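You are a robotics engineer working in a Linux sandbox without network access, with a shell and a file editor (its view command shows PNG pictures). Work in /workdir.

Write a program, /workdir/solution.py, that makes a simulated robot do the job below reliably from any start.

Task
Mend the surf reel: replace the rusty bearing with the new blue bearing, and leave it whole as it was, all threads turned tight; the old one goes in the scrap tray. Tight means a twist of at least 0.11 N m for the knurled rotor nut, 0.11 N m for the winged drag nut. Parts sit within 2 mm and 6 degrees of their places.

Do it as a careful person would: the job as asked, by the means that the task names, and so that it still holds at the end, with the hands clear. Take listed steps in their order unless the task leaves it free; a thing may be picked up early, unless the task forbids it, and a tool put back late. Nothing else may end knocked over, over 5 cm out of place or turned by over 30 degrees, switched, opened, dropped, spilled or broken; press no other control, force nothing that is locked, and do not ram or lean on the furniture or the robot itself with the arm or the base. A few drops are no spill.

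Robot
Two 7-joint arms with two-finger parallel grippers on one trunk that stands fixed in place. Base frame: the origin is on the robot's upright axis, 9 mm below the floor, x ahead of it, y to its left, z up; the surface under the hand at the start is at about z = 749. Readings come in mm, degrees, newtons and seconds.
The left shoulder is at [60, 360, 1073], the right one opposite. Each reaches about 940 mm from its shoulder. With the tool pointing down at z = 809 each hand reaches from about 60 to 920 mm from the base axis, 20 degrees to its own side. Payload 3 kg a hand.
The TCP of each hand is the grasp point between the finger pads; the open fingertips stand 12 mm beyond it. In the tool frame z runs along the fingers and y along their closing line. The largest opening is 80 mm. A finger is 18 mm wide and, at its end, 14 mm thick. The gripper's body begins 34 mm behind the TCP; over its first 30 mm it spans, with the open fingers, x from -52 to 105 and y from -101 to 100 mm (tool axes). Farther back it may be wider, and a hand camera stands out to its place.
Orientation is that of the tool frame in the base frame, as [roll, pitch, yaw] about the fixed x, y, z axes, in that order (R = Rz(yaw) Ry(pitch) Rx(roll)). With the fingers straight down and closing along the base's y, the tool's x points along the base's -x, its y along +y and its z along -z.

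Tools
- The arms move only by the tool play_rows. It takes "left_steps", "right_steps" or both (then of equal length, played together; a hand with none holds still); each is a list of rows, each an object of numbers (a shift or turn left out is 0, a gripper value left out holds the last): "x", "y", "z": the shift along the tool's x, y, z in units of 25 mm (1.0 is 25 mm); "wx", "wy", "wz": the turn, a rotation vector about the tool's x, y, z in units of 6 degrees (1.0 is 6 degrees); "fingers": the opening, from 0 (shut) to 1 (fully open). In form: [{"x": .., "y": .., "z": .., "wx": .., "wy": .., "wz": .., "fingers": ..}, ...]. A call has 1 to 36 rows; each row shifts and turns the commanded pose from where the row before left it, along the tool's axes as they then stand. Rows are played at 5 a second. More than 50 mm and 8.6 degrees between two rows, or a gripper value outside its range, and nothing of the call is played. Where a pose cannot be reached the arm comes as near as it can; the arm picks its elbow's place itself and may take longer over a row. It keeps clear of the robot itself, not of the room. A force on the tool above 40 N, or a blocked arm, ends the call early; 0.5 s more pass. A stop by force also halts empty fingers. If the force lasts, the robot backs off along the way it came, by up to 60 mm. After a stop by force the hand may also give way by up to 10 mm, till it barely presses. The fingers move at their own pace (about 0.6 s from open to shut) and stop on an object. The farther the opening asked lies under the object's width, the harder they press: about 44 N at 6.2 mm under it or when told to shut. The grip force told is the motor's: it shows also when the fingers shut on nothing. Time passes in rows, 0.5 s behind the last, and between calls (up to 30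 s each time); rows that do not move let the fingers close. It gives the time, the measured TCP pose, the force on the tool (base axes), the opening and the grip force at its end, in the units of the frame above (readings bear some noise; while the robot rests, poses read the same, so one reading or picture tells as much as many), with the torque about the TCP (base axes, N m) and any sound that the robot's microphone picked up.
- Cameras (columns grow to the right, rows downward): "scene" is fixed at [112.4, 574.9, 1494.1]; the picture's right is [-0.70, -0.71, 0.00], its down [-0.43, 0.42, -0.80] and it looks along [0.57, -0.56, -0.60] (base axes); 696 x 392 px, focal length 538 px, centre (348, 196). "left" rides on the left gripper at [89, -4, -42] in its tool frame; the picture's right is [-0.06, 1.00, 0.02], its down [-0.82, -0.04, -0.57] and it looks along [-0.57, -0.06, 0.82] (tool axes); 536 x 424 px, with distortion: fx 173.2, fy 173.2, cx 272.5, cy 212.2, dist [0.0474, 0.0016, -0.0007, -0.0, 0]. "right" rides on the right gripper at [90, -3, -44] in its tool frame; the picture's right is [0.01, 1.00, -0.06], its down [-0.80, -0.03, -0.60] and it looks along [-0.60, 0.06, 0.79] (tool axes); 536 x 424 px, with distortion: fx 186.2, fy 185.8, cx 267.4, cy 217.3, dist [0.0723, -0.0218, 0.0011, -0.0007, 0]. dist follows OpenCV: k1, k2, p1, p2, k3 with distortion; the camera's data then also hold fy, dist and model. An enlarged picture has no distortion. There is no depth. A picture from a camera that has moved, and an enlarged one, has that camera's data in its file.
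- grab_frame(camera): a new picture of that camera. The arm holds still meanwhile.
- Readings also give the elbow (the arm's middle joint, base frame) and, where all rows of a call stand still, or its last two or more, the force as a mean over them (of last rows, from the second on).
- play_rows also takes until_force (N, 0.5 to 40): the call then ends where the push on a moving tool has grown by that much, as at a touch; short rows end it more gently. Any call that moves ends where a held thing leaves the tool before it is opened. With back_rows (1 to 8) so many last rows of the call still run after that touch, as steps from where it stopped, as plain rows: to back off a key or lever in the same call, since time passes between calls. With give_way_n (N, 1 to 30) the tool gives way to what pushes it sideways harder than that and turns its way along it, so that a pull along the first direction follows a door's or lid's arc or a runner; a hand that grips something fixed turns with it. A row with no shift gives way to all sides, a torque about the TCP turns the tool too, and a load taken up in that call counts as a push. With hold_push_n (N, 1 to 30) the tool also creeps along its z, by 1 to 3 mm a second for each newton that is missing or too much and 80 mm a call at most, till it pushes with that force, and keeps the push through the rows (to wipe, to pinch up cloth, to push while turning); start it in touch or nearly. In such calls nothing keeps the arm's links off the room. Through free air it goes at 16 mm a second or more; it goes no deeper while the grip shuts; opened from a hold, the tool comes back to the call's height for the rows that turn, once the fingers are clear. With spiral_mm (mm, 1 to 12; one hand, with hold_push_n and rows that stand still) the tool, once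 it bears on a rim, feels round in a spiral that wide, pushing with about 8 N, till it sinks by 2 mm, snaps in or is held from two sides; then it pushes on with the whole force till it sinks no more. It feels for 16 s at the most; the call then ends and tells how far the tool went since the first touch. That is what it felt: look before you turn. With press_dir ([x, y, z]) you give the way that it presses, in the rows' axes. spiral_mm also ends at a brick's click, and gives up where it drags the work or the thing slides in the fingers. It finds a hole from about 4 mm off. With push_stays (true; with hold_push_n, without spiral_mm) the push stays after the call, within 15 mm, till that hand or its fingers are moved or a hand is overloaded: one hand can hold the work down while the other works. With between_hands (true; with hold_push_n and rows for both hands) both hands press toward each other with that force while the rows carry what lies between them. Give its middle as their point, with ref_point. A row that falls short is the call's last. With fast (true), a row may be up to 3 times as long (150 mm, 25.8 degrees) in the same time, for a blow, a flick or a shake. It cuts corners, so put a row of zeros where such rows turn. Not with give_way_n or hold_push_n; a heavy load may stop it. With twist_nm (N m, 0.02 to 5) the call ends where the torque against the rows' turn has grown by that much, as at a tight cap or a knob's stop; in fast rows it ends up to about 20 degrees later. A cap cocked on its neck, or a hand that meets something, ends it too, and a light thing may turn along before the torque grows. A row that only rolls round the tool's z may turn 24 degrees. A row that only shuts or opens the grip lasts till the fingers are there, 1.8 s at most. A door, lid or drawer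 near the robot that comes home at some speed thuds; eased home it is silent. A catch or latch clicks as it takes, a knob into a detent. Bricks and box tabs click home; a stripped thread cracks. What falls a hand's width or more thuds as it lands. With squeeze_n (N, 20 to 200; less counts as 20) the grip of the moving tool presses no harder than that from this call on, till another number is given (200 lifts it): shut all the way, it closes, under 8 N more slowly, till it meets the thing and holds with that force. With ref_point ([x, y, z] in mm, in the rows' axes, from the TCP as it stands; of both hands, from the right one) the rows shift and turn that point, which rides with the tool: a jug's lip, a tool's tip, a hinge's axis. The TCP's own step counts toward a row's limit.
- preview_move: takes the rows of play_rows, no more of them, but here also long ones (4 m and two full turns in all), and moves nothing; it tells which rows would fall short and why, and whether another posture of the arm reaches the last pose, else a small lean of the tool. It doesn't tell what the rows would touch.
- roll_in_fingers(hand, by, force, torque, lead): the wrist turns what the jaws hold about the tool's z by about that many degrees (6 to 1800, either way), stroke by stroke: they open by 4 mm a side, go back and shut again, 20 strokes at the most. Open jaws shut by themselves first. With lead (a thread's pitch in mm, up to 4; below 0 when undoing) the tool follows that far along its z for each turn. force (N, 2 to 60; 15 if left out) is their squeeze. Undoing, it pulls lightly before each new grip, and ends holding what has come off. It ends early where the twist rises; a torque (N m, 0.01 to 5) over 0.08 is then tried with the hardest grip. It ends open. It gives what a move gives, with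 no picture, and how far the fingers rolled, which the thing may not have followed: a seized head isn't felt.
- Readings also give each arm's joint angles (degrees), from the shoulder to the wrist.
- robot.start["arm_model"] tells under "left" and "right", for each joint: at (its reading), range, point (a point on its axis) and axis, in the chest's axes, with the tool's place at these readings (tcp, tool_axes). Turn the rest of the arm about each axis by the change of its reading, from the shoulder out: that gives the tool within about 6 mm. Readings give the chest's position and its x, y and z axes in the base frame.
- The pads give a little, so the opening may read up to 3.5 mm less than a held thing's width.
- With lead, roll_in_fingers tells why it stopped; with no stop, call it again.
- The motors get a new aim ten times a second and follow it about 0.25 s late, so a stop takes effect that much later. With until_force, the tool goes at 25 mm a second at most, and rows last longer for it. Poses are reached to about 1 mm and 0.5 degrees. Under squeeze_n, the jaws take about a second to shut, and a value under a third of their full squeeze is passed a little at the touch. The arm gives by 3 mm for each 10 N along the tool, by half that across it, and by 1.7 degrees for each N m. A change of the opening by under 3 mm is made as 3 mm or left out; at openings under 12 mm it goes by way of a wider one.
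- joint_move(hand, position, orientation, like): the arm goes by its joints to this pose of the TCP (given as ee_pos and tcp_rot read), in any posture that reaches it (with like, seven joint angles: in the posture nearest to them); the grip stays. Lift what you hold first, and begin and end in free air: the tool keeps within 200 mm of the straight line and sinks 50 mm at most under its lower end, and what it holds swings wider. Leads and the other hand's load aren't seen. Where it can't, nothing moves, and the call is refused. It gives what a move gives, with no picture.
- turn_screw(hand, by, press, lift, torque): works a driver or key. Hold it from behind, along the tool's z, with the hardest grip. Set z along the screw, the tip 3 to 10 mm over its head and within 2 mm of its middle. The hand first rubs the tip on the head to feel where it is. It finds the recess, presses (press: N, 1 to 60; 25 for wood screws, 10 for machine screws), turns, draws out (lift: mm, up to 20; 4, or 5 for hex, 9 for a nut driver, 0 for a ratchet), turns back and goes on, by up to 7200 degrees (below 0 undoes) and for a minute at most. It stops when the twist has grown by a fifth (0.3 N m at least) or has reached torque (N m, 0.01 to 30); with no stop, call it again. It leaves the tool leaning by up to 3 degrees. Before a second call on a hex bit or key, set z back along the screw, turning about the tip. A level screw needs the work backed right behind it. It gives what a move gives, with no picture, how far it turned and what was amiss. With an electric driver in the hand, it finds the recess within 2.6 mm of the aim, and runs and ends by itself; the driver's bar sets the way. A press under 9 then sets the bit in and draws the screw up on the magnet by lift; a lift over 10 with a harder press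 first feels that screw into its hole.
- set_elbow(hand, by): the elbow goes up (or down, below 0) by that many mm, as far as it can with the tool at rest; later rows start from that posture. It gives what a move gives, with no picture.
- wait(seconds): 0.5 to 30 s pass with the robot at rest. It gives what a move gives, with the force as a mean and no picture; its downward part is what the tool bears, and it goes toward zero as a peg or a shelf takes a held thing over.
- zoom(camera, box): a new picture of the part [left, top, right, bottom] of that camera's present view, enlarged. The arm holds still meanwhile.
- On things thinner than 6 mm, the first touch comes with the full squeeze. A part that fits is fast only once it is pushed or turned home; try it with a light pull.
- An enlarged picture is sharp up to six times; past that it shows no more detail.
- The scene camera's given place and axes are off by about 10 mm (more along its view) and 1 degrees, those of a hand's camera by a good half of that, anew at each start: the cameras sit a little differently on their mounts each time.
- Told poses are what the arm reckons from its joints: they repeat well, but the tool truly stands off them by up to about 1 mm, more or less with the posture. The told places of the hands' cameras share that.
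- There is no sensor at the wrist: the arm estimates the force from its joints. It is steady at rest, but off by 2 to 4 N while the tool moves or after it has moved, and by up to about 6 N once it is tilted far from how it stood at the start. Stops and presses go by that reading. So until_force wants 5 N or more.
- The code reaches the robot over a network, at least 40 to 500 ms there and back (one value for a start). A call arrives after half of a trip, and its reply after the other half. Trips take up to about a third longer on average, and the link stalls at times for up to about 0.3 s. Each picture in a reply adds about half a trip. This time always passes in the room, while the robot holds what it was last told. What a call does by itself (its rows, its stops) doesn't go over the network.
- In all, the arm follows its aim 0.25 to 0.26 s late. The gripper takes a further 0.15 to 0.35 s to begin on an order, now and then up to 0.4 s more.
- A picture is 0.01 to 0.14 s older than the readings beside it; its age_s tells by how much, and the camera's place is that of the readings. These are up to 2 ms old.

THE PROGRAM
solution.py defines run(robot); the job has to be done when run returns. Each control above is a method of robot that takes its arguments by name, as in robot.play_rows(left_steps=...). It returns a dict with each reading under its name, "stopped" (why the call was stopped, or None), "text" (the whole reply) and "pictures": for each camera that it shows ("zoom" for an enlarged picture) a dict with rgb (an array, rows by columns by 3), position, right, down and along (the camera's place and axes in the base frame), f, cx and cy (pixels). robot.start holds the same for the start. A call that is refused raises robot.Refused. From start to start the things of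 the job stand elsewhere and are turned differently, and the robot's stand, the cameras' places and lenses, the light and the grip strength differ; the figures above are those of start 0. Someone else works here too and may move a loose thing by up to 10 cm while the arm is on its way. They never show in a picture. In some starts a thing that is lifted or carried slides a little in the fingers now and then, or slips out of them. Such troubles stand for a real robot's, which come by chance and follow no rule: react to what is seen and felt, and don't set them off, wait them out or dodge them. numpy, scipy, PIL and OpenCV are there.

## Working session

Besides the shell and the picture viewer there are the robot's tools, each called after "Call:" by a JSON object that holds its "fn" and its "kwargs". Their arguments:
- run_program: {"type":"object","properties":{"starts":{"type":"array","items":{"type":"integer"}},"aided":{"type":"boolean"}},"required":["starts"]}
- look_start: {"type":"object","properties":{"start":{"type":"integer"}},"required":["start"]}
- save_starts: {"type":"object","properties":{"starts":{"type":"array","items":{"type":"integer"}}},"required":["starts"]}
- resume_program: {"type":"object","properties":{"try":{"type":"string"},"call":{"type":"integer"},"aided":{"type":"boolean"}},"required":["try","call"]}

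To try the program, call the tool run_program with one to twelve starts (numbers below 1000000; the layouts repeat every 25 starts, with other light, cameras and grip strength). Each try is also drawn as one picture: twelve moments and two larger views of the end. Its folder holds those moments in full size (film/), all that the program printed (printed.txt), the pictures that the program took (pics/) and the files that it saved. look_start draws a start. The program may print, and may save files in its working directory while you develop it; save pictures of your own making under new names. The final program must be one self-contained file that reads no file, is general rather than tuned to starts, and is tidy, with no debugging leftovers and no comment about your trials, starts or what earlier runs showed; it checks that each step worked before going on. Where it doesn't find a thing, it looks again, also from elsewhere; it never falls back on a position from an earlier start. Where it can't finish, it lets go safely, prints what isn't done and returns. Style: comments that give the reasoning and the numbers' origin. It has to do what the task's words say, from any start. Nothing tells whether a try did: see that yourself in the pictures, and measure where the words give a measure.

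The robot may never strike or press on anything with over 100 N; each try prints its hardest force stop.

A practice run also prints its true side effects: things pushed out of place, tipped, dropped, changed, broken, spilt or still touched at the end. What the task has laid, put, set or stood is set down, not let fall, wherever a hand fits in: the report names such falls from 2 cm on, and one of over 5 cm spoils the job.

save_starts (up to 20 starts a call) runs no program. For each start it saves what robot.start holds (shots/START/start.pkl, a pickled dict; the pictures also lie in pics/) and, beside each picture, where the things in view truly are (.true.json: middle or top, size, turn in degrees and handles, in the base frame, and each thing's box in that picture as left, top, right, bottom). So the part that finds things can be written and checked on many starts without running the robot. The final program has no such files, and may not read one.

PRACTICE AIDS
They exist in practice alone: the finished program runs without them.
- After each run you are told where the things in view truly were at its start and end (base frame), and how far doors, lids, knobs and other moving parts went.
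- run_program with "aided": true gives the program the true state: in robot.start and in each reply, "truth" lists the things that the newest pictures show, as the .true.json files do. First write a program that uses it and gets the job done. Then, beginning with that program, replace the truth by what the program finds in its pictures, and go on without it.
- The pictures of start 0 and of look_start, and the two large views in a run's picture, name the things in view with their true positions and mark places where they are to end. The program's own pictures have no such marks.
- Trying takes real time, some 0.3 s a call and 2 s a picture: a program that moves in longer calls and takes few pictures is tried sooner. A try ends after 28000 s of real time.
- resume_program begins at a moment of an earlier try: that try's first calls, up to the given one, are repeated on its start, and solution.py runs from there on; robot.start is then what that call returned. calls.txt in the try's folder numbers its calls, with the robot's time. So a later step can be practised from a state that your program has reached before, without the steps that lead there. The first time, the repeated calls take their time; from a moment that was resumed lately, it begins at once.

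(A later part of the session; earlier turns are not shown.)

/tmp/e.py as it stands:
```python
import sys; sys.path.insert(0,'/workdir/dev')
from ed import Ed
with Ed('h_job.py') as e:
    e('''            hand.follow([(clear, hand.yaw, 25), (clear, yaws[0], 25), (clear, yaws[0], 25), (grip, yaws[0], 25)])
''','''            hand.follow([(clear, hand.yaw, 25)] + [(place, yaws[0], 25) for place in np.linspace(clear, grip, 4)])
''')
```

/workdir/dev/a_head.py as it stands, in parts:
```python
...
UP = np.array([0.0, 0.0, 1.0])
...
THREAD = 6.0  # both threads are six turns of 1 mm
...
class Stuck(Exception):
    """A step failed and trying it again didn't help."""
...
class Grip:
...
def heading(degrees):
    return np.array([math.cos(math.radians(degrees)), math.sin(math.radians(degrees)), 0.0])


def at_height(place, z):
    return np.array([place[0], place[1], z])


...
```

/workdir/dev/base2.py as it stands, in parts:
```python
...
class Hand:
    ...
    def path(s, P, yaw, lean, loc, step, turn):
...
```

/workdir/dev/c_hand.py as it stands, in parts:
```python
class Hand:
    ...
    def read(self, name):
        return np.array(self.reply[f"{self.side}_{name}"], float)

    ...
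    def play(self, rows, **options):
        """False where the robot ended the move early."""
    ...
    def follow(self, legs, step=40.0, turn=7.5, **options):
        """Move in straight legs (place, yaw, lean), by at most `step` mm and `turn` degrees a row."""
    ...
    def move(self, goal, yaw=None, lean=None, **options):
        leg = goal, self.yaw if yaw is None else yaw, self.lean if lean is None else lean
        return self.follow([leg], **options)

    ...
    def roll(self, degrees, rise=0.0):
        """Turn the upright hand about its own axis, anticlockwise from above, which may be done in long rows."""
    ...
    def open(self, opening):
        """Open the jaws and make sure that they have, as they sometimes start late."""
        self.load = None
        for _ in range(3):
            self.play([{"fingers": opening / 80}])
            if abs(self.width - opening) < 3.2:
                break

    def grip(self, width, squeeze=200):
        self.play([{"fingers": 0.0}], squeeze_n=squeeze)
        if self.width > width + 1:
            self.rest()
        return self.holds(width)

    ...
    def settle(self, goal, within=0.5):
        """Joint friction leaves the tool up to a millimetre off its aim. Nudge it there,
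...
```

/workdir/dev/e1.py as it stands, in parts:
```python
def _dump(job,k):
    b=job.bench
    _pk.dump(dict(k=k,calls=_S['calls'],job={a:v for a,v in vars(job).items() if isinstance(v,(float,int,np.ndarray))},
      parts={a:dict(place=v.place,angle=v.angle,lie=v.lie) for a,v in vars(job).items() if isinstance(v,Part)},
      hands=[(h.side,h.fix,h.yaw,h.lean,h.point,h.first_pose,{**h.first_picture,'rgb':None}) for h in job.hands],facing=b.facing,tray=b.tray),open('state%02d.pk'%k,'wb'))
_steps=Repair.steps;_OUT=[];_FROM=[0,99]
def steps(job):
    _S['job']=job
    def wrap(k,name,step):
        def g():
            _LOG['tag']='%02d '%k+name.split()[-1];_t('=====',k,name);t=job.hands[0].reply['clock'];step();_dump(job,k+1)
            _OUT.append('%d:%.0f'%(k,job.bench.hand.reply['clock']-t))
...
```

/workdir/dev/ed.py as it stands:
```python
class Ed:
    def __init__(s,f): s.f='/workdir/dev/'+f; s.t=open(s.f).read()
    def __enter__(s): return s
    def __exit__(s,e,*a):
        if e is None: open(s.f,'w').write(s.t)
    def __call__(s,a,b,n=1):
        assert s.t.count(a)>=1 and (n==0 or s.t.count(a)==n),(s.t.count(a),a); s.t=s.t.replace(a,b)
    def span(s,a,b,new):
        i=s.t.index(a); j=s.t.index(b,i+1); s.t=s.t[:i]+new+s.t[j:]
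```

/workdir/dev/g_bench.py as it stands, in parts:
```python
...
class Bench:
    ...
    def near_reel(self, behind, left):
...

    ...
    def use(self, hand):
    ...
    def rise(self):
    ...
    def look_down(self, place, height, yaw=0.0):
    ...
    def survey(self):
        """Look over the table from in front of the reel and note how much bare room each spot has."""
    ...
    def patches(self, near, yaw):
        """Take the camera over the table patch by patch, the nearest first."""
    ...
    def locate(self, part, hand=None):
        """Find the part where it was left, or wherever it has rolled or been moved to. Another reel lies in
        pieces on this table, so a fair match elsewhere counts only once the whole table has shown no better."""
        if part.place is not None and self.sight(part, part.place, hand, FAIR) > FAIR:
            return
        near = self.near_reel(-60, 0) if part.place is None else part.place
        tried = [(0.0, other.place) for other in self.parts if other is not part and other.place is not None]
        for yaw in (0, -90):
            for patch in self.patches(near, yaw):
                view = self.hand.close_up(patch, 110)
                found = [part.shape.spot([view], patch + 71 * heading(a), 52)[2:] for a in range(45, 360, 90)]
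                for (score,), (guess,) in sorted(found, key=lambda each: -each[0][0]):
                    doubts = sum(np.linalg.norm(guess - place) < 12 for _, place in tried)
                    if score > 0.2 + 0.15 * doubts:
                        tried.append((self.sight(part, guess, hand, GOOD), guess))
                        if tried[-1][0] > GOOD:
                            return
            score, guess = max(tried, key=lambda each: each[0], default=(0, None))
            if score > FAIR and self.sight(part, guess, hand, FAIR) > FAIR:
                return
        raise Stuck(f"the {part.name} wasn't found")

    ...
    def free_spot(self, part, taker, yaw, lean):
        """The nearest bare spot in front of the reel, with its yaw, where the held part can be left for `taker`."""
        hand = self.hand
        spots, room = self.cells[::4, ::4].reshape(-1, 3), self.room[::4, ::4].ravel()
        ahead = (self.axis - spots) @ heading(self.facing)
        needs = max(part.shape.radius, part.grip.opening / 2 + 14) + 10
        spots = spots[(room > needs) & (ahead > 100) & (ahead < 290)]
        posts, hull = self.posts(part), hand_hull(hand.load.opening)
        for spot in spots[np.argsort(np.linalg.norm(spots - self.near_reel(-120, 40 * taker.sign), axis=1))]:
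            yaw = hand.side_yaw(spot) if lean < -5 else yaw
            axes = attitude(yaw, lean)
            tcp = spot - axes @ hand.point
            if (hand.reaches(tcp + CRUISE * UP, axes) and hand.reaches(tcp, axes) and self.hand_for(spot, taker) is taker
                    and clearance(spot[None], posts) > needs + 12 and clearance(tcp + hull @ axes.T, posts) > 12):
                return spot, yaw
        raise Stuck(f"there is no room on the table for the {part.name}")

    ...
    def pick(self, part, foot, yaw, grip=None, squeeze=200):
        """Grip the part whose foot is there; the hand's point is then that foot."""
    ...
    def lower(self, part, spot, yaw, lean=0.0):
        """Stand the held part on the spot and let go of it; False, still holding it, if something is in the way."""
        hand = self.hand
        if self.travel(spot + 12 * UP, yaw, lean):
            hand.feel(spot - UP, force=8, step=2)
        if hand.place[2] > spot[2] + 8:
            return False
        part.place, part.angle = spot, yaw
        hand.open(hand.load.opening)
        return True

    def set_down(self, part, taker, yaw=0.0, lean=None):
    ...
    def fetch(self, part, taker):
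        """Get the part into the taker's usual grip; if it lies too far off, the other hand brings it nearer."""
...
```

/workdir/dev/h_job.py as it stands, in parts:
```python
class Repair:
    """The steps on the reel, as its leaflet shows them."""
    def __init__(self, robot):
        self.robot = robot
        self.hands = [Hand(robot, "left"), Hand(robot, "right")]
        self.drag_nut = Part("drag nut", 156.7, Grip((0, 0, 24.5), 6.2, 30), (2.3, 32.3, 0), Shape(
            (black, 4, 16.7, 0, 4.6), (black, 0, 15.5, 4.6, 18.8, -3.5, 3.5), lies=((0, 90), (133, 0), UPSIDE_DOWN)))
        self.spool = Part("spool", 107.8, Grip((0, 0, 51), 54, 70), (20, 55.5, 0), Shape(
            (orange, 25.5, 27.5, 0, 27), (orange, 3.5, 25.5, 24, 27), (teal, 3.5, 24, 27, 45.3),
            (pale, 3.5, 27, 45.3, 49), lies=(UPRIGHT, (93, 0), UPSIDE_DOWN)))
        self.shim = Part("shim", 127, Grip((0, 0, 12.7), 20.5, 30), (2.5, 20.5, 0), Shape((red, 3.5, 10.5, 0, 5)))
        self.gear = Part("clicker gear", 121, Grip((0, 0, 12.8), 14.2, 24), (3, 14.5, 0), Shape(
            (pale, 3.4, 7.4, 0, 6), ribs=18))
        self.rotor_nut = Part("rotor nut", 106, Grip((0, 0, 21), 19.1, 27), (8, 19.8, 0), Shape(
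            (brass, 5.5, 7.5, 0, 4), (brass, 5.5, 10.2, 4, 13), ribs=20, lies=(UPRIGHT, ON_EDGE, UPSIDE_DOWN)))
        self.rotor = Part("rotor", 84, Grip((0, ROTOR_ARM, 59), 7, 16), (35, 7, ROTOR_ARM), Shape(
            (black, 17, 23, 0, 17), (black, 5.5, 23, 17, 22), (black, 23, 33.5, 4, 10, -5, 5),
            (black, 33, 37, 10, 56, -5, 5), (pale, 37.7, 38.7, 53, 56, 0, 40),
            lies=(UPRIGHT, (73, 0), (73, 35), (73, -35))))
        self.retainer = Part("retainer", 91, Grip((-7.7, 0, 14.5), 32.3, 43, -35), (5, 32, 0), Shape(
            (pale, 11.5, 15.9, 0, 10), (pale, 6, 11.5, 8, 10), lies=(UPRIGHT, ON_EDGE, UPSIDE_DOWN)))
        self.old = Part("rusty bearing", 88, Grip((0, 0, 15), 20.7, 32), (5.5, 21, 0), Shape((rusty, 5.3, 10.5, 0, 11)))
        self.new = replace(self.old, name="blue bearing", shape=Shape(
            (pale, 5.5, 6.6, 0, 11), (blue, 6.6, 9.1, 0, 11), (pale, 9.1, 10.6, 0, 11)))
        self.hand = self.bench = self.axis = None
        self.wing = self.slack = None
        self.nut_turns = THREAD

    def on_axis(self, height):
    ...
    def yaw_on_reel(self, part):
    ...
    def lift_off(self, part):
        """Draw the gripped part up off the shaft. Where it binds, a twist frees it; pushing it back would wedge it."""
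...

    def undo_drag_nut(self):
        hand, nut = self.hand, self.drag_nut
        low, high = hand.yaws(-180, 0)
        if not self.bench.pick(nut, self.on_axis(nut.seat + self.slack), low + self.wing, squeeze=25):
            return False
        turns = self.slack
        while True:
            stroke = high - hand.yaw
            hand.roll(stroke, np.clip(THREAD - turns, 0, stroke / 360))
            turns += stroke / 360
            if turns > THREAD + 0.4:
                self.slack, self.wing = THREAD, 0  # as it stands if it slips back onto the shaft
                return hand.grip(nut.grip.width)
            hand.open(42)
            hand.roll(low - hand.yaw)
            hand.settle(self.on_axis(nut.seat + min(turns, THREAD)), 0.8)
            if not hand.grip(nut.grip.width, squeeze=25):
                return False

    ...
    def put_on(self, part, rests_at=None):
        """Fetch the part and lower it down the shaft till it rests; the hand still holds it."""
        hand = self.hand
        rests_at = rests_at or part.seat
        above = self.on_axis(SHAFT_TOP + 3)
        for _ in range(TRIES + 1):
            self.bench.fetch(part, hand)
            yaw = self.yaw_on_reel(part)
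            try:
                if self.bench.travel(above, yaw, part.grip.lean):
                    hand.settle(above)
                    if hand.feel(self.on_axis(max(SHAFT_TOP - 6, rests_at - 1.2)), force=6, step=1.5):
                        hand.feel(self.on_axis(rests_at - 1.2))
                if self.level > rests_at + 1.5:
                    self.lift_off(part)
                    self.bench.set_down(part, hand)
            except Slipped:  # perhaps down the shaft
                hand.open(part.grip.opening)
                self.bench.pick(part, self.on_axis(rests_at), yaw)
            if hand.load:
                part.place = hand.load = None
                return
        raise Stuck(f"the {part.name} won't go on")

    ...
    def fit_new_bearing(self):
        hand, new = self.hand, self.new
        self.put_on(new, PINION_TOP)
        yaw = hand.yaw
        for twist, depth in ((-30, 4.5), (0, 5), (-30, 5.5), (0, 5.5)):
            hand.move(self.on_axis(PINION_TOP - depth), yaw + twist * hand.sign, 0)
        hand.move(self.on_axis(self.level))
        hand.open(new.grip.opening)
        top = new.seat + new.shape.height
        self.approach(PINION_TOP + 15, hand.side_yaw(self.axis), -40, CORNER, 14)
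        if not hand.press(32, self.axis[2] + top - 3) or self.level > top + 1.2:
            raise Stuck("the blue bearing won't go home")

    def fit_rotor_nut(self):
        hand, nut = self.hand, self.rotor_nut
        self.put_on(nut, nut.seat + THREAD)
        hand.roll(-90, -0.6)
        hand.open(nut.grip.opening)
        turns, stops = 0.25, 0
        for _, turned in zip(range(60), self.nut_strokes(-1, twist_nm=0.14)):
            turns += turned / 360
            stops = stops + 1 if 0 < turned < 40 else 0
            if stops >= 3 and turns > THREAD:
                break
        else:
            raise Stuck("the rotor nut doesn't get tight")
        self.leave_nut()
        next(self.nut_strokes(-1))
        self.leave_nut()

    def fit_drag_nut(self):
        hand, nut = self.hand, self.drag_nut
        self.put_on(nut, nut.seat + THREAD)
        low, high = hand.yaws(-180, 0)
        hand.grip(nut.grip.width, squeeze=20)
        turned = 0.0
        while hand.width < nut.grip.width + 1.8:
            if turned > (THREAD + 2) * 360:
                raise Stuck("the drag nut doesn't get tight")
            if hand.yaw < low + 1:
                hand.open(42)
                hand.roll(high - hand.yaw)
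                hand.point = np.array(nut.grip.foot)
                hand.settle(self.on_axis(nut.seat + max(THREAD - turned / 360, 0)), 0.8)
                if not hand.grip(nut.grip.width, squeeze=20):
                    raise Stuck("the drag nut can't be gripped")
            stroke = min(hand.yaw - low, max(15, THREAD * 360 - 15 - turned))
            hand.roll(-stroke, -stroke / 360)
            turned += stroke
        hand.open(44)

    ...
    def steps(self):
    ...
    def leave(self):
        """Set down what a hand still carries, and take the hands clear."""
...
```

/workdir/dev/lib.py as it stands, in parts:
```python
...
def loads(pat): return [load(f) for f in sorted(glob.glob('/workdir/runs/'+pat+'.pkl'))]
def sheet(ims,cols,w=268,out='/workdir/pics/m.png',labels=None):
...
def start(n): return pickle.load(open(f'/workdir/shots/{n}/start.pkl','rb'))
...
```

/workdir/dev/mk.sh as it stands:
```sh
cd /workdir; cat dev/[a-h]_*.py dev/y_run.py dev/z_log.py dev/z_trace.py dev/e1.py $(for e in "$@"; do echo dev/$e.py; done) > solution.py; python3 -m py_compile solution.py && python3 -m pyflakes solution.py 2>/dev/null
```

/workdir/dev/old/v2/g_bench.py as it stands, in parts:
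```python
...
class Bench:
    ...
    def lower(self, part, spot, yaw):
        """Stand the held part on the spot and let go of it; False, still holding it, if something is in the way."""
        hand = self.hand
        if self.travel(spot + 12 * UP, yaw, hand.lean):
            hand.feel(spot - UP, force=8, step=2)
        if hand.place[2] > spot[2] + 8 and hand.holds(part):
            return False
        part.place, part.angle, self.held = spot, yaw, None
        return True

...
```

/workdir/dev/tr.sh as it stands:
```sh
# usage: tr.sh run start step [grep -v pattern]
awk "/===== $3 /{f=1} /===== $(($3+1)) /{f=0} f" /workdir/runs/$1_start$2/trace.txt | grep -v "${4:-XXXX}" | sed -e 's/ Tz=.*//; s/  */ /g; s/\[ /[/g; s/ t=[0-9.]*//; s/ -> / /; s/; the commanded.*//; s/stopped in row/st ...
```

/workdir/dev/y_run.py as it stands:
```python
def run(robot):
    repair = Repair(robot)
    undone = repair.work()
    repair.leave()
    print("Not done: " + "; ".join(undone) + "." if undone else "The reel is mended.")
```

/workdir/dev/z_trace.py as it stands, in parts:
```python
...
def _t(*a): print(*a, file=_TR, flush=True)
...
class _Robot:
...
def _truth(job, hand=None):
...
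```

```bash
cd /workdir && sh dev/tr.sh 060 59 12 | grep -B4 -A12 "row 16"; grep -A8 "row 16" runs/060_start59/trace.txt | cut -c1-260 | head -5;  sh dev/tr.sh 060 50 14 "^ move\|^ feel\|^ settle\|^ roll" | head -40; sh dev/tr.sh 060 58 1 "^ move\|^ feel\|^ settle\|^ roll"
```

```text
 roll 180 True #399 r at=[-68.3 162. 190. ] y=180 l=0 w=32.1 F=[0. 1.9 -1.1]
 spot (0, 0) 0.0 0.8 0.62 [-68. 162.7] [-67.4 162.4]
 sight blue bearing 0.3 0.7083575872656834 #401 r at=[-68.1 161.7 190.1] y=180 l=0 w=32.1 F=[-1.7 1.1 -0.5]
 travel 0.0 True #402 r at=[-140.4 -2.5 350.3] y=0 l=0 w=32.1 F=[0.7 1.9 -0.7]
 | right hand out of reach, approached as far as the arm can: row 16 (row 16: joint 7 at its end (1 is at the shoulder); short by 1.0 mm and 5.0 degre
 | right hand out of reach, approached as far as the arm can: row 6 (row 6: joint 7 at its end (1 is at the shoulder); short by 1.0 mm and 5.0 degrees
 | right hand out of reach, approached as far as the arm can: row 8 (row 8: joint 7 at its end (1 is at the shoulder); short by 1.0 mm and 5.0 degrees
 travel -90.0 24 32 False #407 r at=[-68.5 165.7 190.3] y=-90 l=14 w=32.1 F=[1.1 -0.3 -2. ]
 pick blue bearing -90.0 False #407 r at=[-68.5 165.7 190.3] y=-90 l=14 w=32.1 F=[1.1 -0.3 -2. ]
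 travel 0 True #408 r at=[-67.4 162. 190. ] y=0 l=0 w=32.1 F=[0.6 -0.7 -0.8]
 TRUTH None scrap tray None [5. -155.1 2.9] -123.0 None
 roll 180 True #411 r at=[-67.3 162. 190. ] y=180 l=0 w=32.1 F=[-0.9 0.8 -0.7]
 spot (0, 0) 0.0 0.77 0.66 [-68.3 162.8] [-67.7 162.8]
 sight blue bearing 0.3 0.7163735321441318 #413 r at=[-67.5 162. 190. ] y=180 l=0 w=32.1 F=[-1. 0.7 -0.7]
 move 180.0 0.0 True #416 r at=[-67.5 163.1 13. ] y=180 l=0 w=32.1 F=[-0.6 1.2 -1.6]
 feel True #416 r at=[-67.5 163.1 13. ] y=180 l=0 w=32.1 F=[-0.6 1.2 -1.6]
 travel 180.0 0.0 32 True #416 r at=[-67.5 163.1 13. ] y=180 l=0 w=32.1 F=[-0.6 1.2 -1.6]
      | right hand out of reach, approached as far as the arm can: row 16 (row 16: joint 7 at its end (1 is at the shoulder); short by 1.0 mm and 5.0 degrees)
      | right hand out of reach, approached as far as the arm can: row 6 (row 6: joint 7 at its end (1 is at the shoulder); short by 1.0 mm and 5.0 degrees)
      | right hand out of reach, approached as far as the arm can: row 8 (row 8: joint 7 at its end (1 is at the shoulder); short by 1.0 mm and 5.0 degrees)
  travel -90.0 24 32 -> False #407 t=887.4 r at=[-68.5 165.7 190.3] y=-90 l=14 w=32.1 g=0 F=[ 1.1 -0.3 -2. ] Tz=0.06 j=[-63.  27.  96. 118.] err=[0. 0. 0.] nud=[0. 0. 0.]
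  pick blue bearing -90.0 -> False #407 t=887.4 r at=[-68.5 165.7 190.3] y=-90 l=14 w=32.1 g=0 F=[ 1.1 -0.3 -2. ] Tz=0.06 j=[-63.  27.  96. 118.] err=[0. 0. 0.] nud=[0. 0. 0.]
===== 14 refit the rotor
 travel -180 True #453 l at=[-190.1 130.5 190.1] y=-180 l=0 w=42.8 F=[0. 0.3 3.3]
 TRUTH None scrap tray None [67. -171.6 3.5] -97.0 None
 TRUTH None wooden grip None [-83. 434.4 11.5] -71.0 0
 TRUTH None bronze click wheel None [-36. 446.4 2.5] -135.0 0
 roll 180 True #456 l at=[-189.6 130.8 189.7] y=0 l=0 w=42.8 F=[-1.2 0.1 1.5]
 spot (0, 0) -6.0 0.62 0.64 [-186.5 129.2] [-187.1 129.1]
 sight rotor 0.3 0.6316149350793517 #458 l at=[-189.7 130.8 189.7] y=0 l=0 w=42.8 F=[-1.4 0.7 1.9]
 move -6.0 0.0 True #461 l at=[-187.1 130. 13.4] y=-6 l=0 w=16.0 F=[-0.6 0.1 0.7]
 feel True #461 l at=[-187.1 130. 13.4] y=-6 l=0 w=16.0 F=[-0.6 0.1 0.7]
 travel -6.0 0.0 16 True #461 l at=[-187.1 130. 13.4] y=-6 l=0 w=16.0 F=[-0.6 0.1 0.7]
 move True #462 l at=[-187.4 128.5 14.7] y=-6 l=0 w=16.0 F=[-0.8 0.5 0.6]
 move True #463 l at=[-186.3 129.3 14.5] y=-6 l=0 w=16.0 F=[-1.1 -0.3 1.8]
 settle 0.6 None #463 l at=[-186.3 129.3 14.5] y=-6 l=0 w=16.0 F=[-1.1 -0.3 1.8]
 move -6.0 0.0 True #464 l at=[-186.7 128.7 -0.2] y=-6 l=0 w=16.0 F=[-0.1 1.1 1.6]
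 feel True #464 l at=[-186.7 128.7 -0.2] y=-6 l=0 w=16.0 F=[-0.1 1.1 1.6]
 settle 0.6 None #464 l at=[-186.7 128.7 -0.2] y=-6 l=0 w=16.0 F=[-0.1 1.1 1.6]
 grip 7 200 False #465 l at=[-186.7 128.9 -0.2] y=-6 l=0 w=0.0 F=[-0.1 1. 1.7]
 pick rotor -6.0 False #466 l at=[-186.7 128.9 -0.2] y=-6 l=0 w=16.0 F=[-0.2 1.2 1.8]
 travel 0 True #467 l at=[-186.1 129.8 189.6] y=0 l=0 w=16.0 F=[-0.1 0.9 1.1]
 TRUTH None surf reel rotor [-179. 129.4 27.5] [-250. 126.4 27.5] -93.0 0
 roll -180 True #470 l at=[-186.3 129.5 190.3] y=-180 l=0 w=16.0 F=[-1.9 0.4 0.4]
 spot (73, 0) 2.0 0.05 0.05 [-216.9 109. ] [-217.7 126.7]
 sight rotor 0.3 0.0 #472 l at=[-186.1 129.9 190.1] y=-180 l=0 w=16.0 F=[-1.3 0.6 1.1]
 travel 0 True #473 l at=[-242.1 147. 259.9] y=0 l=0 w=16.0 F=[0.1 -0.1 1. ]
 spot (0, 0) 129.0 0.09 [-247.6 142.7]
 spot (0, 0) 185.0 0.09 [-258.2 142.9]
 spot (0, 0) 175.0 0.64 [-257.1 126.8]
 spot (73, -35) 341.0 0.12 [-237.5 113.4]
 move True #476 l at=[-241.7 146.1 260.1] y=0 l=0 w=16.0 F=[0. 1.1 1.6]
 move 0.0 0.0 True #477 l at=[-217.2 497.3 429.7] y=0 l=0 w=16.0 F=[-1. 1.2 2.8]
 travel 0.0 True #478 r at=[-199.1 -43.9 258.3] y=0 l=0 w=79.9 F=[0.3 0.1 0.4]
 travel 0 True #481 r at=[-256.9 126.1 187.7] y=0 l=0 w=79.9 F=[-0.2 -1.6 1. ]
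 roll 180 True #484 r at=[-256.4 126.2 187.9] y=180 l=0 w=79.9 F=[-0.3 -1.8 1. ]
 spot (0, 0) -4.0 0.61 0.62 [-250.2 126.8] [-264.5 128.2]
 sight rotor 0.4 0.6175220790356052 #486 r at=[-256.6 126.4 188.1] y=180 l=0 w=79.9 F=[-0.4 -1.8 1.3]
 travel 0.0 True #487 r at=[-139.9 -2.7 348.3] y=0 l=0 w=79.9 F=[-0.5 -0.3 0.3]
 TRUTH None bearing retainer [-211. -59.6 4.5] [-0. 0.4 95.5] -89.0 0
 move 176.0 0.0 True #492 r at=[-256.7 126.4 12.1] y=176 l=0 w=16.7 F=[0. -0.4 2.2]
 feel True #492 r at=[-256.7 126.4 12.1] y=176 l=0 w=16.7 F=[0. -0.4 2.2]
===== 1 find the blue bearing and the scrap tray
 travel 0.0 True #23 l at=[-139.6 -1.1 349.9] y=0 l=0 w=80.0 F=[0.1 0.7 -0.9]
 travel 0.0 True #26 l at=[-56.4 -160.8 219.8] y=0 l=0 w=80.0 F=[0.4 0.4 0.8]
 TRUTH None gear bridge None [-154.8 -468.5 35.2] -46.0 0
 TRUTH None gear cover None [61.2 -493.5 17.2] -81.0 0
 TRUTH None red sealed bearing None [-42.8 -532.5 3.2] -52.0 0
 TRUTH None pinion gear None [-111.8 -543.5 6.2] -97.0 0
 sight_tray True #28 l at=[-56.6 -161. 220.3] y=0 l=0 w=80.0 F=[0. 0. 0.3]
 travel 0 True #29 l at=[-90.1 -0.4 259.2] y=0 l=0 w=80.0 F=[0.4 -1.2 -0.5]
 spot (90, 0) 89.0 0.12 [-36.5 46.8]
 spot (90, 0) 319.0 0.01 [-113.1 29.1]
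 spot (90, 0) 161.0 0.04 [-87.5 -99.3]
 spot (90, 0) 270.0 0.16 [-84.4 -101.9]
 travel 0 True #32 l at=[60. 0.5 259.7] y=0 l=0 w=80.0 F=[-0.8 -0.4 0.2]
 spot (90, 0) 100.0 0.34 [145.5 64.6]
 spot (90, 0) 354.0 0.26 [-27.6 43. ]
 spot (90, 0) 180.0 0.32 [-26.4 -42.3]
 spot (90, 0) 87.0 0.32 [155.3 -47.3]
 travel 0 True #35 l at=[145.5 64.7 190.2] y=0 l=0 w=80.0 F=[0. 0.5 0.1]
 TRUTH None fly reel spool None [149.2 380.5 18.2] -105.0 0
 TRUTH None bronze click wheel None [-10.8 379.5 2.2] -121.0 0
 roll -180 True #38 l at=[145.4 64.9 190.1] y=-180 l=0 w=80.0 F=[-0.7 -0.3 -0.2]
 spot (90, 0) 94.0 0.39 0.46 [147. 64.1] [151. 65.7]
 sight blue bearing 0.4 0.0 #40 l at=[145.4 64.8 190.4] y=-180 l=0 w=80.0 F=[-0.8 -0.2 -0.3]
 move True #41 l at=[145.4 64.8 190.3] y=-180 l=0 w=80.0 F=[-0.8 -0.3 -0.4]
 move 0.0 0.0 True #42 l at=[-250.8 567.9 438.1] y=0 l=0 w=80.0 F=[-0.5 -0.6 0.4]
 travel 0.0 True #43 r at=[-198.7 -42.7 260.5] y=0 l=0 w=80.0 F=[0.1 0.4 0.2]
 travel 0 True #46 r at=[155.1 -47.3 190.7] y=0 l=0 w=80.0 F=[-0.9 -0.9 1. ]
 roll 180 True #49 r at=[155.4 -47.3 189.8] y=180 l=0 w=80.0 F=[1.6 0. 0.8]
 spot (90, 0) 93.0 0.37 0.21 [158.7 -46.5] [179.6 -32.1]
 sight blue bearing 0.4 0.2865347619911362 #51 r at=[155.6 -47.6 190. ] y=180 l=0 w=80.0 F=[1.7 -0.1 1.1]
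 move True #52 r at=[155.6 -47.6 190. ] y=180 l=0 w=80.0 F=[1.8 0.1 1.1]
 move 0.0 0.0 True #53 r at=[-250.9 -592.5 439.1] y=0 l=0 w=80.0 F=[1. -0.6 -0.3]
 travel 0 True #54 l at=[-26. -41.6 191. ] y=0 l=0 w=80.0 F=[0.1 -0.6 0. ]
 roll -180 True #57 l at=[-26.6 -42.5 190.1] y=-180 l=0 w=80.0 F=[-0.2 -0.3 -1.2]
 spot (90, 0) 271.0 0.2 0.13 [-35.2 -47.8] [-29.6 -47.9]
 sight blue bearing 0.4 0.0 #59 l at=[-26.5 -42.4 190. ] y=-180 l=0 w=80.0 F=[-0.3 0. -1.2]
 travel -135 True #60 l at=[-26.8 43.1 189.8] y=-135 l=0 w=80.0 F=[-0.6 -0.7 0.8]
 roll 180 True #63 l at=[-27.8 43.3 190.5] y=45 l=0 w=80.0 F=[-0.9 -1.2 0.6]
 spot (90, 0) 89.0 0.16 0.06 [-31.9 49. ] [-36.2 44.7]
 sight blue bearing 0.4 0.0 #65 l at=[-27.4 43.5 190. ] y=45 l=0 w=80.0 F=[-0.6 -1. 0.3]
 travel 0 True #66 l at=[-88.7 -150.4 260.2] y=0 l=0 w=80.0 F=[0.5 -0.2 -0.5]
 spot (90, 0) 271.0 0.32 [-84.7 -109. ]
 spot (90, 0) 52.0 0.05 [-103.5 -150.5]
 spot (90, 0) 230.0 0.05 [-103.5 -150.5]
 spot (90, 0) 81.0 0.22 [-83.4 -224.4]
 travel 0 True #69 l at=[-85.1 -108.9 189.8] y=0 l=0 w=80.0 F=[-0.1 -1. 0. ]
 roll -180 True #72 l at=[-84.7 -109.2 190.3] y=-180 l=0 w=80.0 F=[-0.3 -1. -0.2]
 spot (90, 0) 273.0 0.22 0.37 [-85.7 -110.4] [-76.8 -110.7]
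 sight blue bearing 0.4 0.0 #74 l at=[-84.4 -108.7 190.5] y=-180 l=0 w=80.0 F=[0.2 -0.6 0.2]
 travel -180 True #75 l at=[-82.6 -224.2 190. ] y=-180 l=0 w=80.0 F=[0.4 0.3 0.5]
 roll 180 True #78 l at=[-82.9 -224.1 190.1] y=0 l=0 w=80.0 F=[0.3 0.3 -0.5]
 spot (90, 0) 88.0 0.36 0.28 [-75. -223.] [-84. -223.]
 sight blue bearing 0.4 0.0 #80 l at=[-82.9 -224.2 190.1] y=0 l=0 w=80.0 F=[0.7 -0.1 -0.7]
 travel 0 True #81 l at=[-92. 148.9 259.9] y=0 l=0 w=80.0 F=[-0.7 -0.5 0.6]
 spot (90, 0) 269.0 0.14 [-66.3 232.4]
 spot (90, 0) 222.0 0.03 [-89.7 246.4]
 spot (90, 0) 53.0 0.03 [-89. 134.7]
 spot (90, 0) 269.0 0.05 [-38.1 49.8]
 travel 0 True #84 l at=[-240.2 -2.4 259.8] y=0 l=0 w=80.0 F=[0.3 0.4 0.2]
 spot (90, 0) 123.0 0.01 [-208.3 84.7]
 spot (90, 0) 158.0 0.08 [-336.5 1.8]
 spot (90, 0) 178.0 0.3 [-338.2 -85.1]
 spot (90, 0) 65.0 0.01 [-203.6 -76.7]
 travel 0 True #87 l at=[-338. -85.2 189.8] y=0 l=0 w=80.0 F=[0.6 0. 0.2]
 roll -180 True #90 l at=[-337.9 -85.5 190.3] y=-180 l=0 w=80.0 F=[0.7 0.3 -0.1]
 spot (90, 0) 270.0 0.26 0.02 [-349.8 -63.1] [-315.7 -89.8]
 sight blue bearing 0.4 0.0 #92 l at=[-338.1 -85.2 190.2] y=-180 l=0 w=80.0 F=[0.9 0. -0.2]
 travel 0 True #93 l at=[58. 150.4 260.1] y=0 l=0 w=80.0 F=[-0.5 -0.2 0.5]
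 spot (90, 0) 221.0 0.07 [143.3 223.1]
 spot (90, 0) 355.0 0.18 [8.9 237.3]
 spot (0, 0) 0.0 0.58 [37. 110.9]
 spot (90, 0) 72.0 0.21 [150.2 51.9]
 travel 0 True #96 l at=[36.6 111.9 190.5] y=0 l=0 w=80.0 F=[1. 0.4 -0.3]
 roll -180 True #99 l at=[36.6 111.1 190.1] y=-180 l=0 w=80.0 F=[-1.4 0.3 -0.9]
 spot (0, 0) 0.0 0.52 0.46 [37.3 111. ] [38.8 110.6]
 sight blue bearing 0.4 0.490385617510046 #101 l at=[36.6 111.2 190.2] y=-180 l=0 w=80.0 F=[-1.4 0.1 -0.7]
```

```bash
cd /workdir && tail -12 runs/060_start58/calls.txt | cut -c1-200; for s in 50 53 55 56 58 59; do awk '/===== 2 /{f=1} /===== 3 /{f=0} /===== 20 /{f=1} f' runs/060_start$s/trace.txt | grep "grip 6.2" | sed -e 's/.* w=\([0-9.]*\) g=\([0-9]*\).*Tz=\([-0-9.]*\).*/\1/' | tr '\n' ' '; echo; done; python3 - <<'EOF'
exec(open('/workdir/dev/lib.py').read())
d=[x for x in loads('060_start59/v*12-*') if x['kind']=='plain'][0]
f=sorted(glob.glob('/workdir/runs/060_start58/film/*'));print(f[-3:])
sheet([d['view'].rgb[60:330,100:440]],1,700)
EOF
```

```text
908 2067.7 s play_rows
909 2069.5 s play_rows
910 2070.5 s play_rows
911 2072.0 s play_rows
912 2074.6 s play_rows
913 2076.6 s play_rows
914 2079.2 s play_rows
915 2082.0 s play_rows
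916 2083.2 s play_rows
917 2084.6 s play_rows
918 2088.1 s play_rows
919 2092.3 s play_rows
6.1 6.1 6.1 6.1 6.1 6.1 6.1 6.1 6.1 6.1 6.1 6.1 6.1 6.1 6.1 5.8 6.1 6.1 6.1 6.1 6.1 6.1 6.5 6.1 6.1 6.1 6.1 6.1 6.1 
5.9 6.1 6.1 5.9 6.1 5.9 6.1 5.9 6.1 5.9 6.1 5.9 6.1 5.9 5.9 6.1 6.3 6.3 6.3 6.3 6.3 6.1 6.3 6.1 6.3 6.3 6.3 6.3 
6.0 6.0 6.0 6.0 6.0 6.0 6.0 6.0 6.0 5.8 5.8 6.0 6.2 6.2 6.2 6.2 6.2 6.2 6.2 6.2 6.2 6.2 6.2 6.0 6.2 
5.9 5.9 5.9 5.9 5.9 5.9 5.9 5.9 5.9 5.9 5.9 5.9 5.9 6.3 6.6 6.3 6.6 6.6 6.6 6.6 6.3 6.6 6.6 6.6 6.6 6.3 
5.9 5.9 5.9 5.9 5.9 5.9 5.9 5.9 5.9 5.9 5.9 5.9 5.9 5.9 5.9 6.3 6.5 12.7 
6.0 6.0 6.0 6.0 6.0 6.0 6.0 6.0 6.0 6.0 6.0 5.7 6.0 6.3 6.3 6.3 6.0 6.3 6.0 6.3 6.3 6.3 6.3 6.3 6.3 6.3 
['/workdir/runs/060_start58/film/09_1410s.png', '/workdir/runs/060_start58/film/10_1738s.png', '/workdir/runs/060_start58/film/11_2092s.png']
```

View /workdir/pics/m.png

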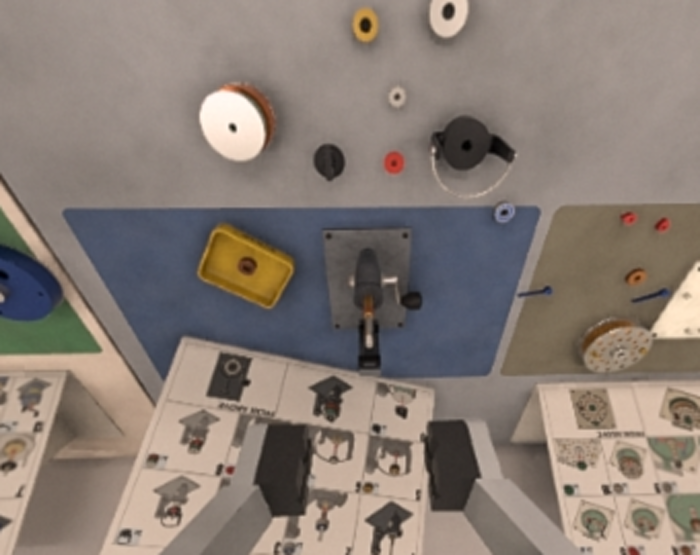

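```bash
cd /workdir && cat > dev/e4.py <<'EOF'

def run(robot):
    def show(r): print(r['clock'],r['left_width'],r['left_grasp_force'],r['left_torque'],r['left_contact_force'])
    def tr():
        r=robot.zoom(camera='left',box=[200,220,340,330]);print([(t['centre'],t['yaw'],t['tilt']) for t in r['truth'] if 'drag' in t['name']])
    tr()
    show(robot.play_rows(left_steps=[{'fingers':0}],squeeze_n=20))
    for _ in range(3): show(robot.play_rows(left_steps=[{},{}]))
    tr()
EOF
sh dev/mk.sh e4
```

```text
(no output)
```

Call:
{"fn": "resume_program", "kwargs": {"try": "060_start58", "call": 914, "aided": true}}

```text
start 58: the program ran to its end; ended at 2086 s after 6 calls; force stops 1, the hardest at 40 N; side effects: surf knob is still touched; picture: runs/061_start58/film.png
truly, at the start (base frame, mm): blue bearing middle [670.0, 123.0, 746.0], turned -48.0 degrees; surf reel rotor middle [640.0, 13.0, 852.0], turned -89.0 degrees; surf reel spool middle [632.0, 13.0, 873.0], turned -89.0 degrees; winged drag nut middle [632.0, 13.0, 907.0], turned -89.0 degrees; scrap tray top [581.0, -152.0, 744.0], turned -83.0 degrees; pawl spring middle [663.0, 261.0, 744.0], turned 144.0 degrees; red pawl middle [536.0, 300.0, 744.0], turned 27.0 degrees; red pawl middle [575.0, 341.0, 744.0], turned 19.0 degrees; pawl spring middle [679.0, 367.0, 744.0], turned -172.0 degrees; bronze click wheel middle [620.0, 392.0, 744.0], turned -121.0 degrees; scrap tray middle [581.0, -152.0, 751.0], turned -83.0 degrees; fly reel spool middle [780.0, 393.0, 760.0], turned -105.0 degrees
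truly, at the end (base frame, mm): blue bearing middle [632.0, 12.0, 834.0], turned 27.0 degrees; surf reel rotor middle [641.0, 13.0, 852.0], turned -89.0 degrees; surf reel spool middle [632.0, 13.0, 873.0], turned -89.0 degrees; winged drag nut middle [632.0, 13.0, 912.0], turned 0.0 degrees; rusty bearing middle [577.0, -153.0, 750.0], turned -164.0 degrees; scrap tray top [581.0, -152.0, 744.0], turned -83.0 degrees; scrap tray middle [581.0, -152.0, 751.0], turned -83.0 degrees; surf reel leaflet middle [872.0, -125.0, 873.0], turned -88.0 degrees; pawl spring middle [663.0, 261.0, 744.0], turned 144.0 degrees; red pawl middle [536.0, 300.0, 744.0], turned 27.0 degrees; red pawl middle [575.0, 341.0, 744.0], turned 19.0 degrees; pawl spring middle [679.0, 367.0, 744.0], turned -172.0 degrees; bronze click wheel middle [620.0, 392.0, 744.0], turned -121.0 degrees; brass drive gear middle [457.0, -572.0, 745.0], turned -122.0 degrees; fly reel spool middle [780.0, 393.0, 760.0], turned -105.0 degrees
[([632.0, 13.0, 912.0], 0.0, 0)]
2082.4 12.7 18.0 [0.17, -0.13, 0.06] [0.7, -0.4, 0.3]
2083.5 12.7 18.3 [0.16, -0.13, 0.06] [0.7, -0.3, 0.3]
2084.7 12.7 18.0 [0.16, -0.12, 0.06] [0.8, -0.2, 0.3]
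2085.9 12.7 18.3 [0.17, -0.13, 0.06] [0.7, -0.2, 0.3]
[([632.0, 13.0, 912.0], 0.0, 0)]
```

```bash
cd /workdir && ls runs/061_start58/pics | tail -4; python3 - <<'EOF'
exec(open('/workdir/dev/lib.py').read())
f=sorted(glob.glob('/workdir/runs/061_start58/pics/*zoom*.png'))[-2:]
sheet([np.array(Image.open(x).convert('RGB')) for x in f],2,536)
EOF
```

```text
982_zoom.json
982_zoom.png
987_zoom.json
987_zoom.png
```

View /workdir/pics/m.png

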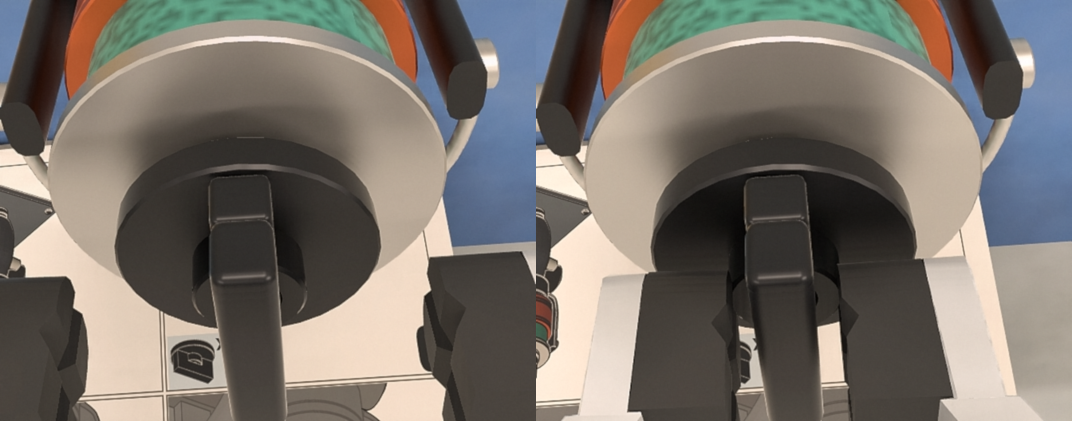

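```bash
cd /workdir && cat > /tmp/e.py <<'EOF'
import sys; sys.path.insert(0,'/workdir/dev')
from ed import Ed
with Ed('h_job.py') as e:
    e("Grip((0, 0, 24.5), 6.2, 30)","Grip((0, 0, 25.5), 6.2, 30)")
    e('''    def undo_drag_nut(self):''','''    def regrip_wing(self, yaw, turns):
        """Let go of the drag nut, which is so many turns from tight, swing back to the yaw and grip it anew."""
        hand, nut = self.hand, self.drag_nut
        hand.open(42)  # the wing is 31 mm long
        hand.roll(yaw - hand.yaw)
        hand.point = np.array(nut.grip.foot)
        for higher in (0, 1, 2):  # should the fingertips catch the round hub, which ends just under them
            foot = self.on_axis(nut.seat + np.clip(turns, 0, THREAD) + higher)
            hand.move(foot)
            hand.settle(foot, 0.7)
            if hand.grip(nut.grip.width, squeeze=20):
                return True
            hand.open(nut.grip.opening)
        return False

    def undo_drag_nut(self):''')
    e.span('''            hand.open(42)
            hand.roll(low - hand.yaw)''','''                return False

    def undo_rotor_nut''','''            if not self.regrip_wing(low, turns):
''')
    e.span('''            if hand.yaw < low + 1:''','''            stroke = min(hand.yaw - low''','''            if hand.yaw < low + 1 and not self.regrip_wing(high, THREAD - turned / 360):
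                raise Stuck("the drag nut can't be gripped")
''')
    e("if self.level > rests_at + 1.5:","if self.level > rests_at + 3:")
    e("self.put_on(nut, nut.seat + THREAD)\n        hand.roll(-90","self.put_on(nut, nut.seat + THREAD + 0.5)\n        hand.roll(-90")
    e('''            raise Stuck("the blue bearing won't go home")
''','''            raise Stuck("the blue bearing won't go home")
        hand.move(self.on_axis(top + 4), step=4)
        hand.open(28)
''')
with Ed('g_bench.py') as e:
    e('''        for yaw in (0, -90):
            for patch in self.patches(near, yaw):''','''        for yaw, lies in ((0, None if part is self.held else [part.lie]), (-90, None)):
            for patch in self.patches(near, yaw):''')
    e("patch + 71 * heading(a), 52)[2:]","patch + 71 * heading(a), 52, lies)[2:]")
    e("        part.place, part.angle = spot, yaw\n","        part.place, part.angle, self.held = spot, yaw, None\n")
    e('''        for spot in spots[np.argsort(np.linalg.norm(spots - self.near_reel(-120, 40 * taker.sign), axis=1))]:
''','''        cost = np.linalg.norm(spots - self.near_reel(-120, 40 * taker.sign), axis=1)
        for other in self.parts:  # beside a tall part the palm couldn't come down for a flat one
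            if other.place is not None and part.shape.height > other.shape.height + 32:
                cost += 4 * np.maximum(130 - np.linalg.norm(spots - other.place, axis=1), 0)
        for spot in spots[np.argsort(cost)]:
''')
EOF
python3 /tmp/e.py; grep -n "squeeze=25" dev/h_job.py; grep -h "grip 6.2\|roll" runs/060_start58/trace.txt | head -4 | cut -c1-140;  grep -h "grip 6.2\|roll" runs/060_start50/trace.txt | sed -n '2,5p' | cut -c1-140; awk '/===== 2 /{f=1} f' runs/060_start58/trace.txt | grep "roll" | head -2 | cut -c1-140;  for s in 50 53 55 56 59; do awk '/===== 21 /{f=0} /===== 20 /{f=1} f' runs/060_start$s/trace.txt | grep roll | tail -5 | sed -e 's/.*roll \([-0-9.]*\).* y=\([-0-9]*\).* w=\([0-9.]*\) g=\([0-9]*\).*Tz=\([-0-9.]*\).*/\1:y\2,w\3,T\5/' | tr '\n' ' '; echo; done
```

```text
224:        if not self.bench.pick(nut, self.on_axis(nut.seat + self.slack), low + self.wing, squeeze=25):
    roll -180 -> True #38 t=71.5 l at=[145.4  64.9 190.1] y=-180 l=0 w=80.0 g=0 F=[-0.7 -0.3 -0.2] Tz=-0.15 j=[  55.   59.   78. -141.] err=
    roll 180 -> True #49 t=95.1 r at=[155.4 -47.3 189.8] y=180 l=0 w=80.0 g=0 F=[1.6 0.  0.8] Tz=0.12 j=[  32.   42.   80. -148.] err=[ 0.1 
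    roll -180 -> True #57 t=114.8 l at=[-26.6 -42.5 190.1] y=-180 l=0 w=80.0 g=0 F=[-0.2 -0.3 -1.2] Tz=0.0 j=[ 140.   97.   58. -160.] err=[
    roll 180 -> True #63 t=123.8 l at=[-27.8  43.3 190.5] y=45 l=0 w=80.0 g=0 F=[-0.9 -1.2  0.6] Tz=0.06 j=[104. 106.  70.  41.] err=[-0.3  
    grip 6.2 25 -> True #47 t=91.6 l at=[ -0.1  -0.3 156.5] y=-89 l=0 w=6.1 g=31 F=[-0.7 -0.4  1.1] Tz=0.06 j=[ 62. 112.  56. -36.] err=[-0.
    roll 89.0 0.2 -> True #48 t=93.6 l at=[  0.  -0. 157.] y=0 l=0 w=6.1 g=31 F=[ 0.4 -0.3  1. ] Tz=0.14 j=[ 46. 113.  50.  44.] err=[ 0.3 -
    roll -180.0 -> True #50 t=97.8 l at=[  0.4  -0.1 157.3] y=-180 l=0 w=42.2 g=0 F=[-0.7  1.4  1.3] Tz=0.03 j=[  73.  110.   64. -120.] err
    grip 6.2 -> True #51 t=100.0 l at=[  0.4   0.4 156.9] y=-180 l=0 w=6.1 g=31 F=[-0.7  1.7  1.9] Tz=-0.03 j=[  73.  111.   64. -120.] err=
    roll 89.0 0.2 -> True #110 t=225.8 l at=[  0.3   0.3 157.2] y=0 l=0 w=5.9 g=28 F=[ 1.5  1.9 -0.8] Tz=0.01 j=[111.  95.  70.   1.] err=[0
    roll -180.0 -> True #112 t=229.9 l at=[  0.2  -0.1 157.3] y=-180 l=0 w=42.0 g=0 F=[0.1 1.3 0.2] Tz=-0.04 j=[ 135.   97.   57. -168.] err
-165.0:y-165,w6.1,T0.05 -15.0:y-180,w6.1,T0.16 180.0:y0,w42.2,T0.06 -15:y-15,w6.1,T0.22 -15:y-30,w10.5,T0.4 
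-165.0:y-165,w6.3,T-0.16 -15.0:y-180,w6.3,T-0.03 180.0:y0,w42.4,T-0.18 -15:y-15,w6.5,T0.2 -15:y-30,w10.6,T0.26 
-165.0:y-165,w6.0,T-0.22 -15.0:y-180,w6.0,T-0.29 180.0:y0,w42.0,T-0.22 -15:y-15,w6.2,T0.13 -15:y-30,w10.6,T0.19 
-165.0:y-165,w6.6,T0.03 -15.0:y-180,w6.6,T0.22 180.0:y0,w42.3,T0.04 -15:y-15,w6.3,T0.44 -15:y-30,w10.5,T0.36 
-165.0:y15,w6.3,T-0.13 -15.0:y0,w6.3,T0.03 180.0:y180,w42.3,T-0.14 -15:y165,w6.3,T0.19 -15:y150,w10.8,T0.3 
```

```bash
cd /workdir && cat > /tmp/e.py <<'EOF'
import sys; sys.path.insert(0,'/workdir/dev')
from ed import Ed
with Ed('h_job.py') as e:
    e("def regrip_wing(self, yaw, turns):","def regrip_wing(self, yaw, turns, squeeze):")
    e("            if hand.grip(nut.grip.width, squeeze=20):","            if hand.grip(nut.grip.width, squeeze):")
    e("self.regrip_wing(low, turns)","self.regrip_wing(low, turns, squeeze=25)")
    e("THREAD - turned / 360):","THREAD - turned / 360, squeeze=20):")
EOF
python3 /tmp/e.py
cat > dev/e3.py <<'EOF'

NAMES={'drag nut':'winged drag nut','spool':'surf reel spool','shim':'red spool shim','clicker gear':'clicker gear','rotor nut':'knurled rotor nut','rotor':'surf reel rotor','retainer':'bearing retainer','rusty bearing':'rusty bearing','blue bearing':'blue bearing'}
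def run(robot):
    job=_S['job']=Repair(_Robot(robot))
    rng=np.random.default_rng(int(abs(robot.start['left_ee_pos'][0])*100)+int(robot.start['pictures']['left']['rgb'].sum()))
    def state(part):
        t=_truth(job,job.bench.hand).get(NAMES[part.name])
        return None if t is None else (np.round(np.array(t['centre'],float)-job.axis).astype(int).tolist(),t.get('tilt'))
    def drop(part):
        b=job.bench;h=b.hand;spot,yaw=b.free_spot(part,h,0.0,h.lean)
        spot=spot+(job.axis-spot)*rng.uniform(0,.25)
        z=rng.uniform(70,150);lean=h.lean if h.lean<-5 or rng.random()<.15 else rng.uniform(30,52)
        h.follow([(at_height(h.aim,b.axis[2]+200),h.yaw,h.lean),(spot+220*UP,yaw,h.lean),(spot+220*UP,yaw,lean),(spot+z*UP,yaw,lean)])
        h.open(min(80,h.width+8));h.play([{}]*15)
        b.look_down(spot,350);s=state(part);t=h.reply['clock'];_t('DROP',part.name,s)
        if s is None or s[0][2]<-50: print(part.name,'lost',s);part.place=None;return
        try:
            b.fetch(part,h);b.set_down(part,h);b.rise()
            print(part.name,s,'->',state(part),'%.0f s'%(h.reply['clock']-t))
        except (Stuck,Slipped) as e:
            print(part.name,s,'FAILED',repr(e),state(part));b.hand.open(min(80,b.hand.width+10));b.use(h)
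    def take_off(job,part,loosen=None):
        b=job.bench;b.survey()
        if not (loosen() if loosen else b.pick(part,job.on_axis(part.seat),job.yaw_on_reel(part))): raise Stuck('no')
        try: job.lift_off(part);drop(part)
        except Slipped: _to(job,part,loosen)
    _to=Repair.take_off;Repair.take_off=take_off
    try:
        for k,(name,step) in enumerate(job.steps()[:11]): step()
        _t('===== 11 blue');job.bench.fetch(job.new,job.hand);drop(job.new)
    except (Stuck,Slipped) as e: print('STUCK',name,repr(e))
    job.leave()
EOF
sh dev/mk.sh e3
```

```text
(no output)
```

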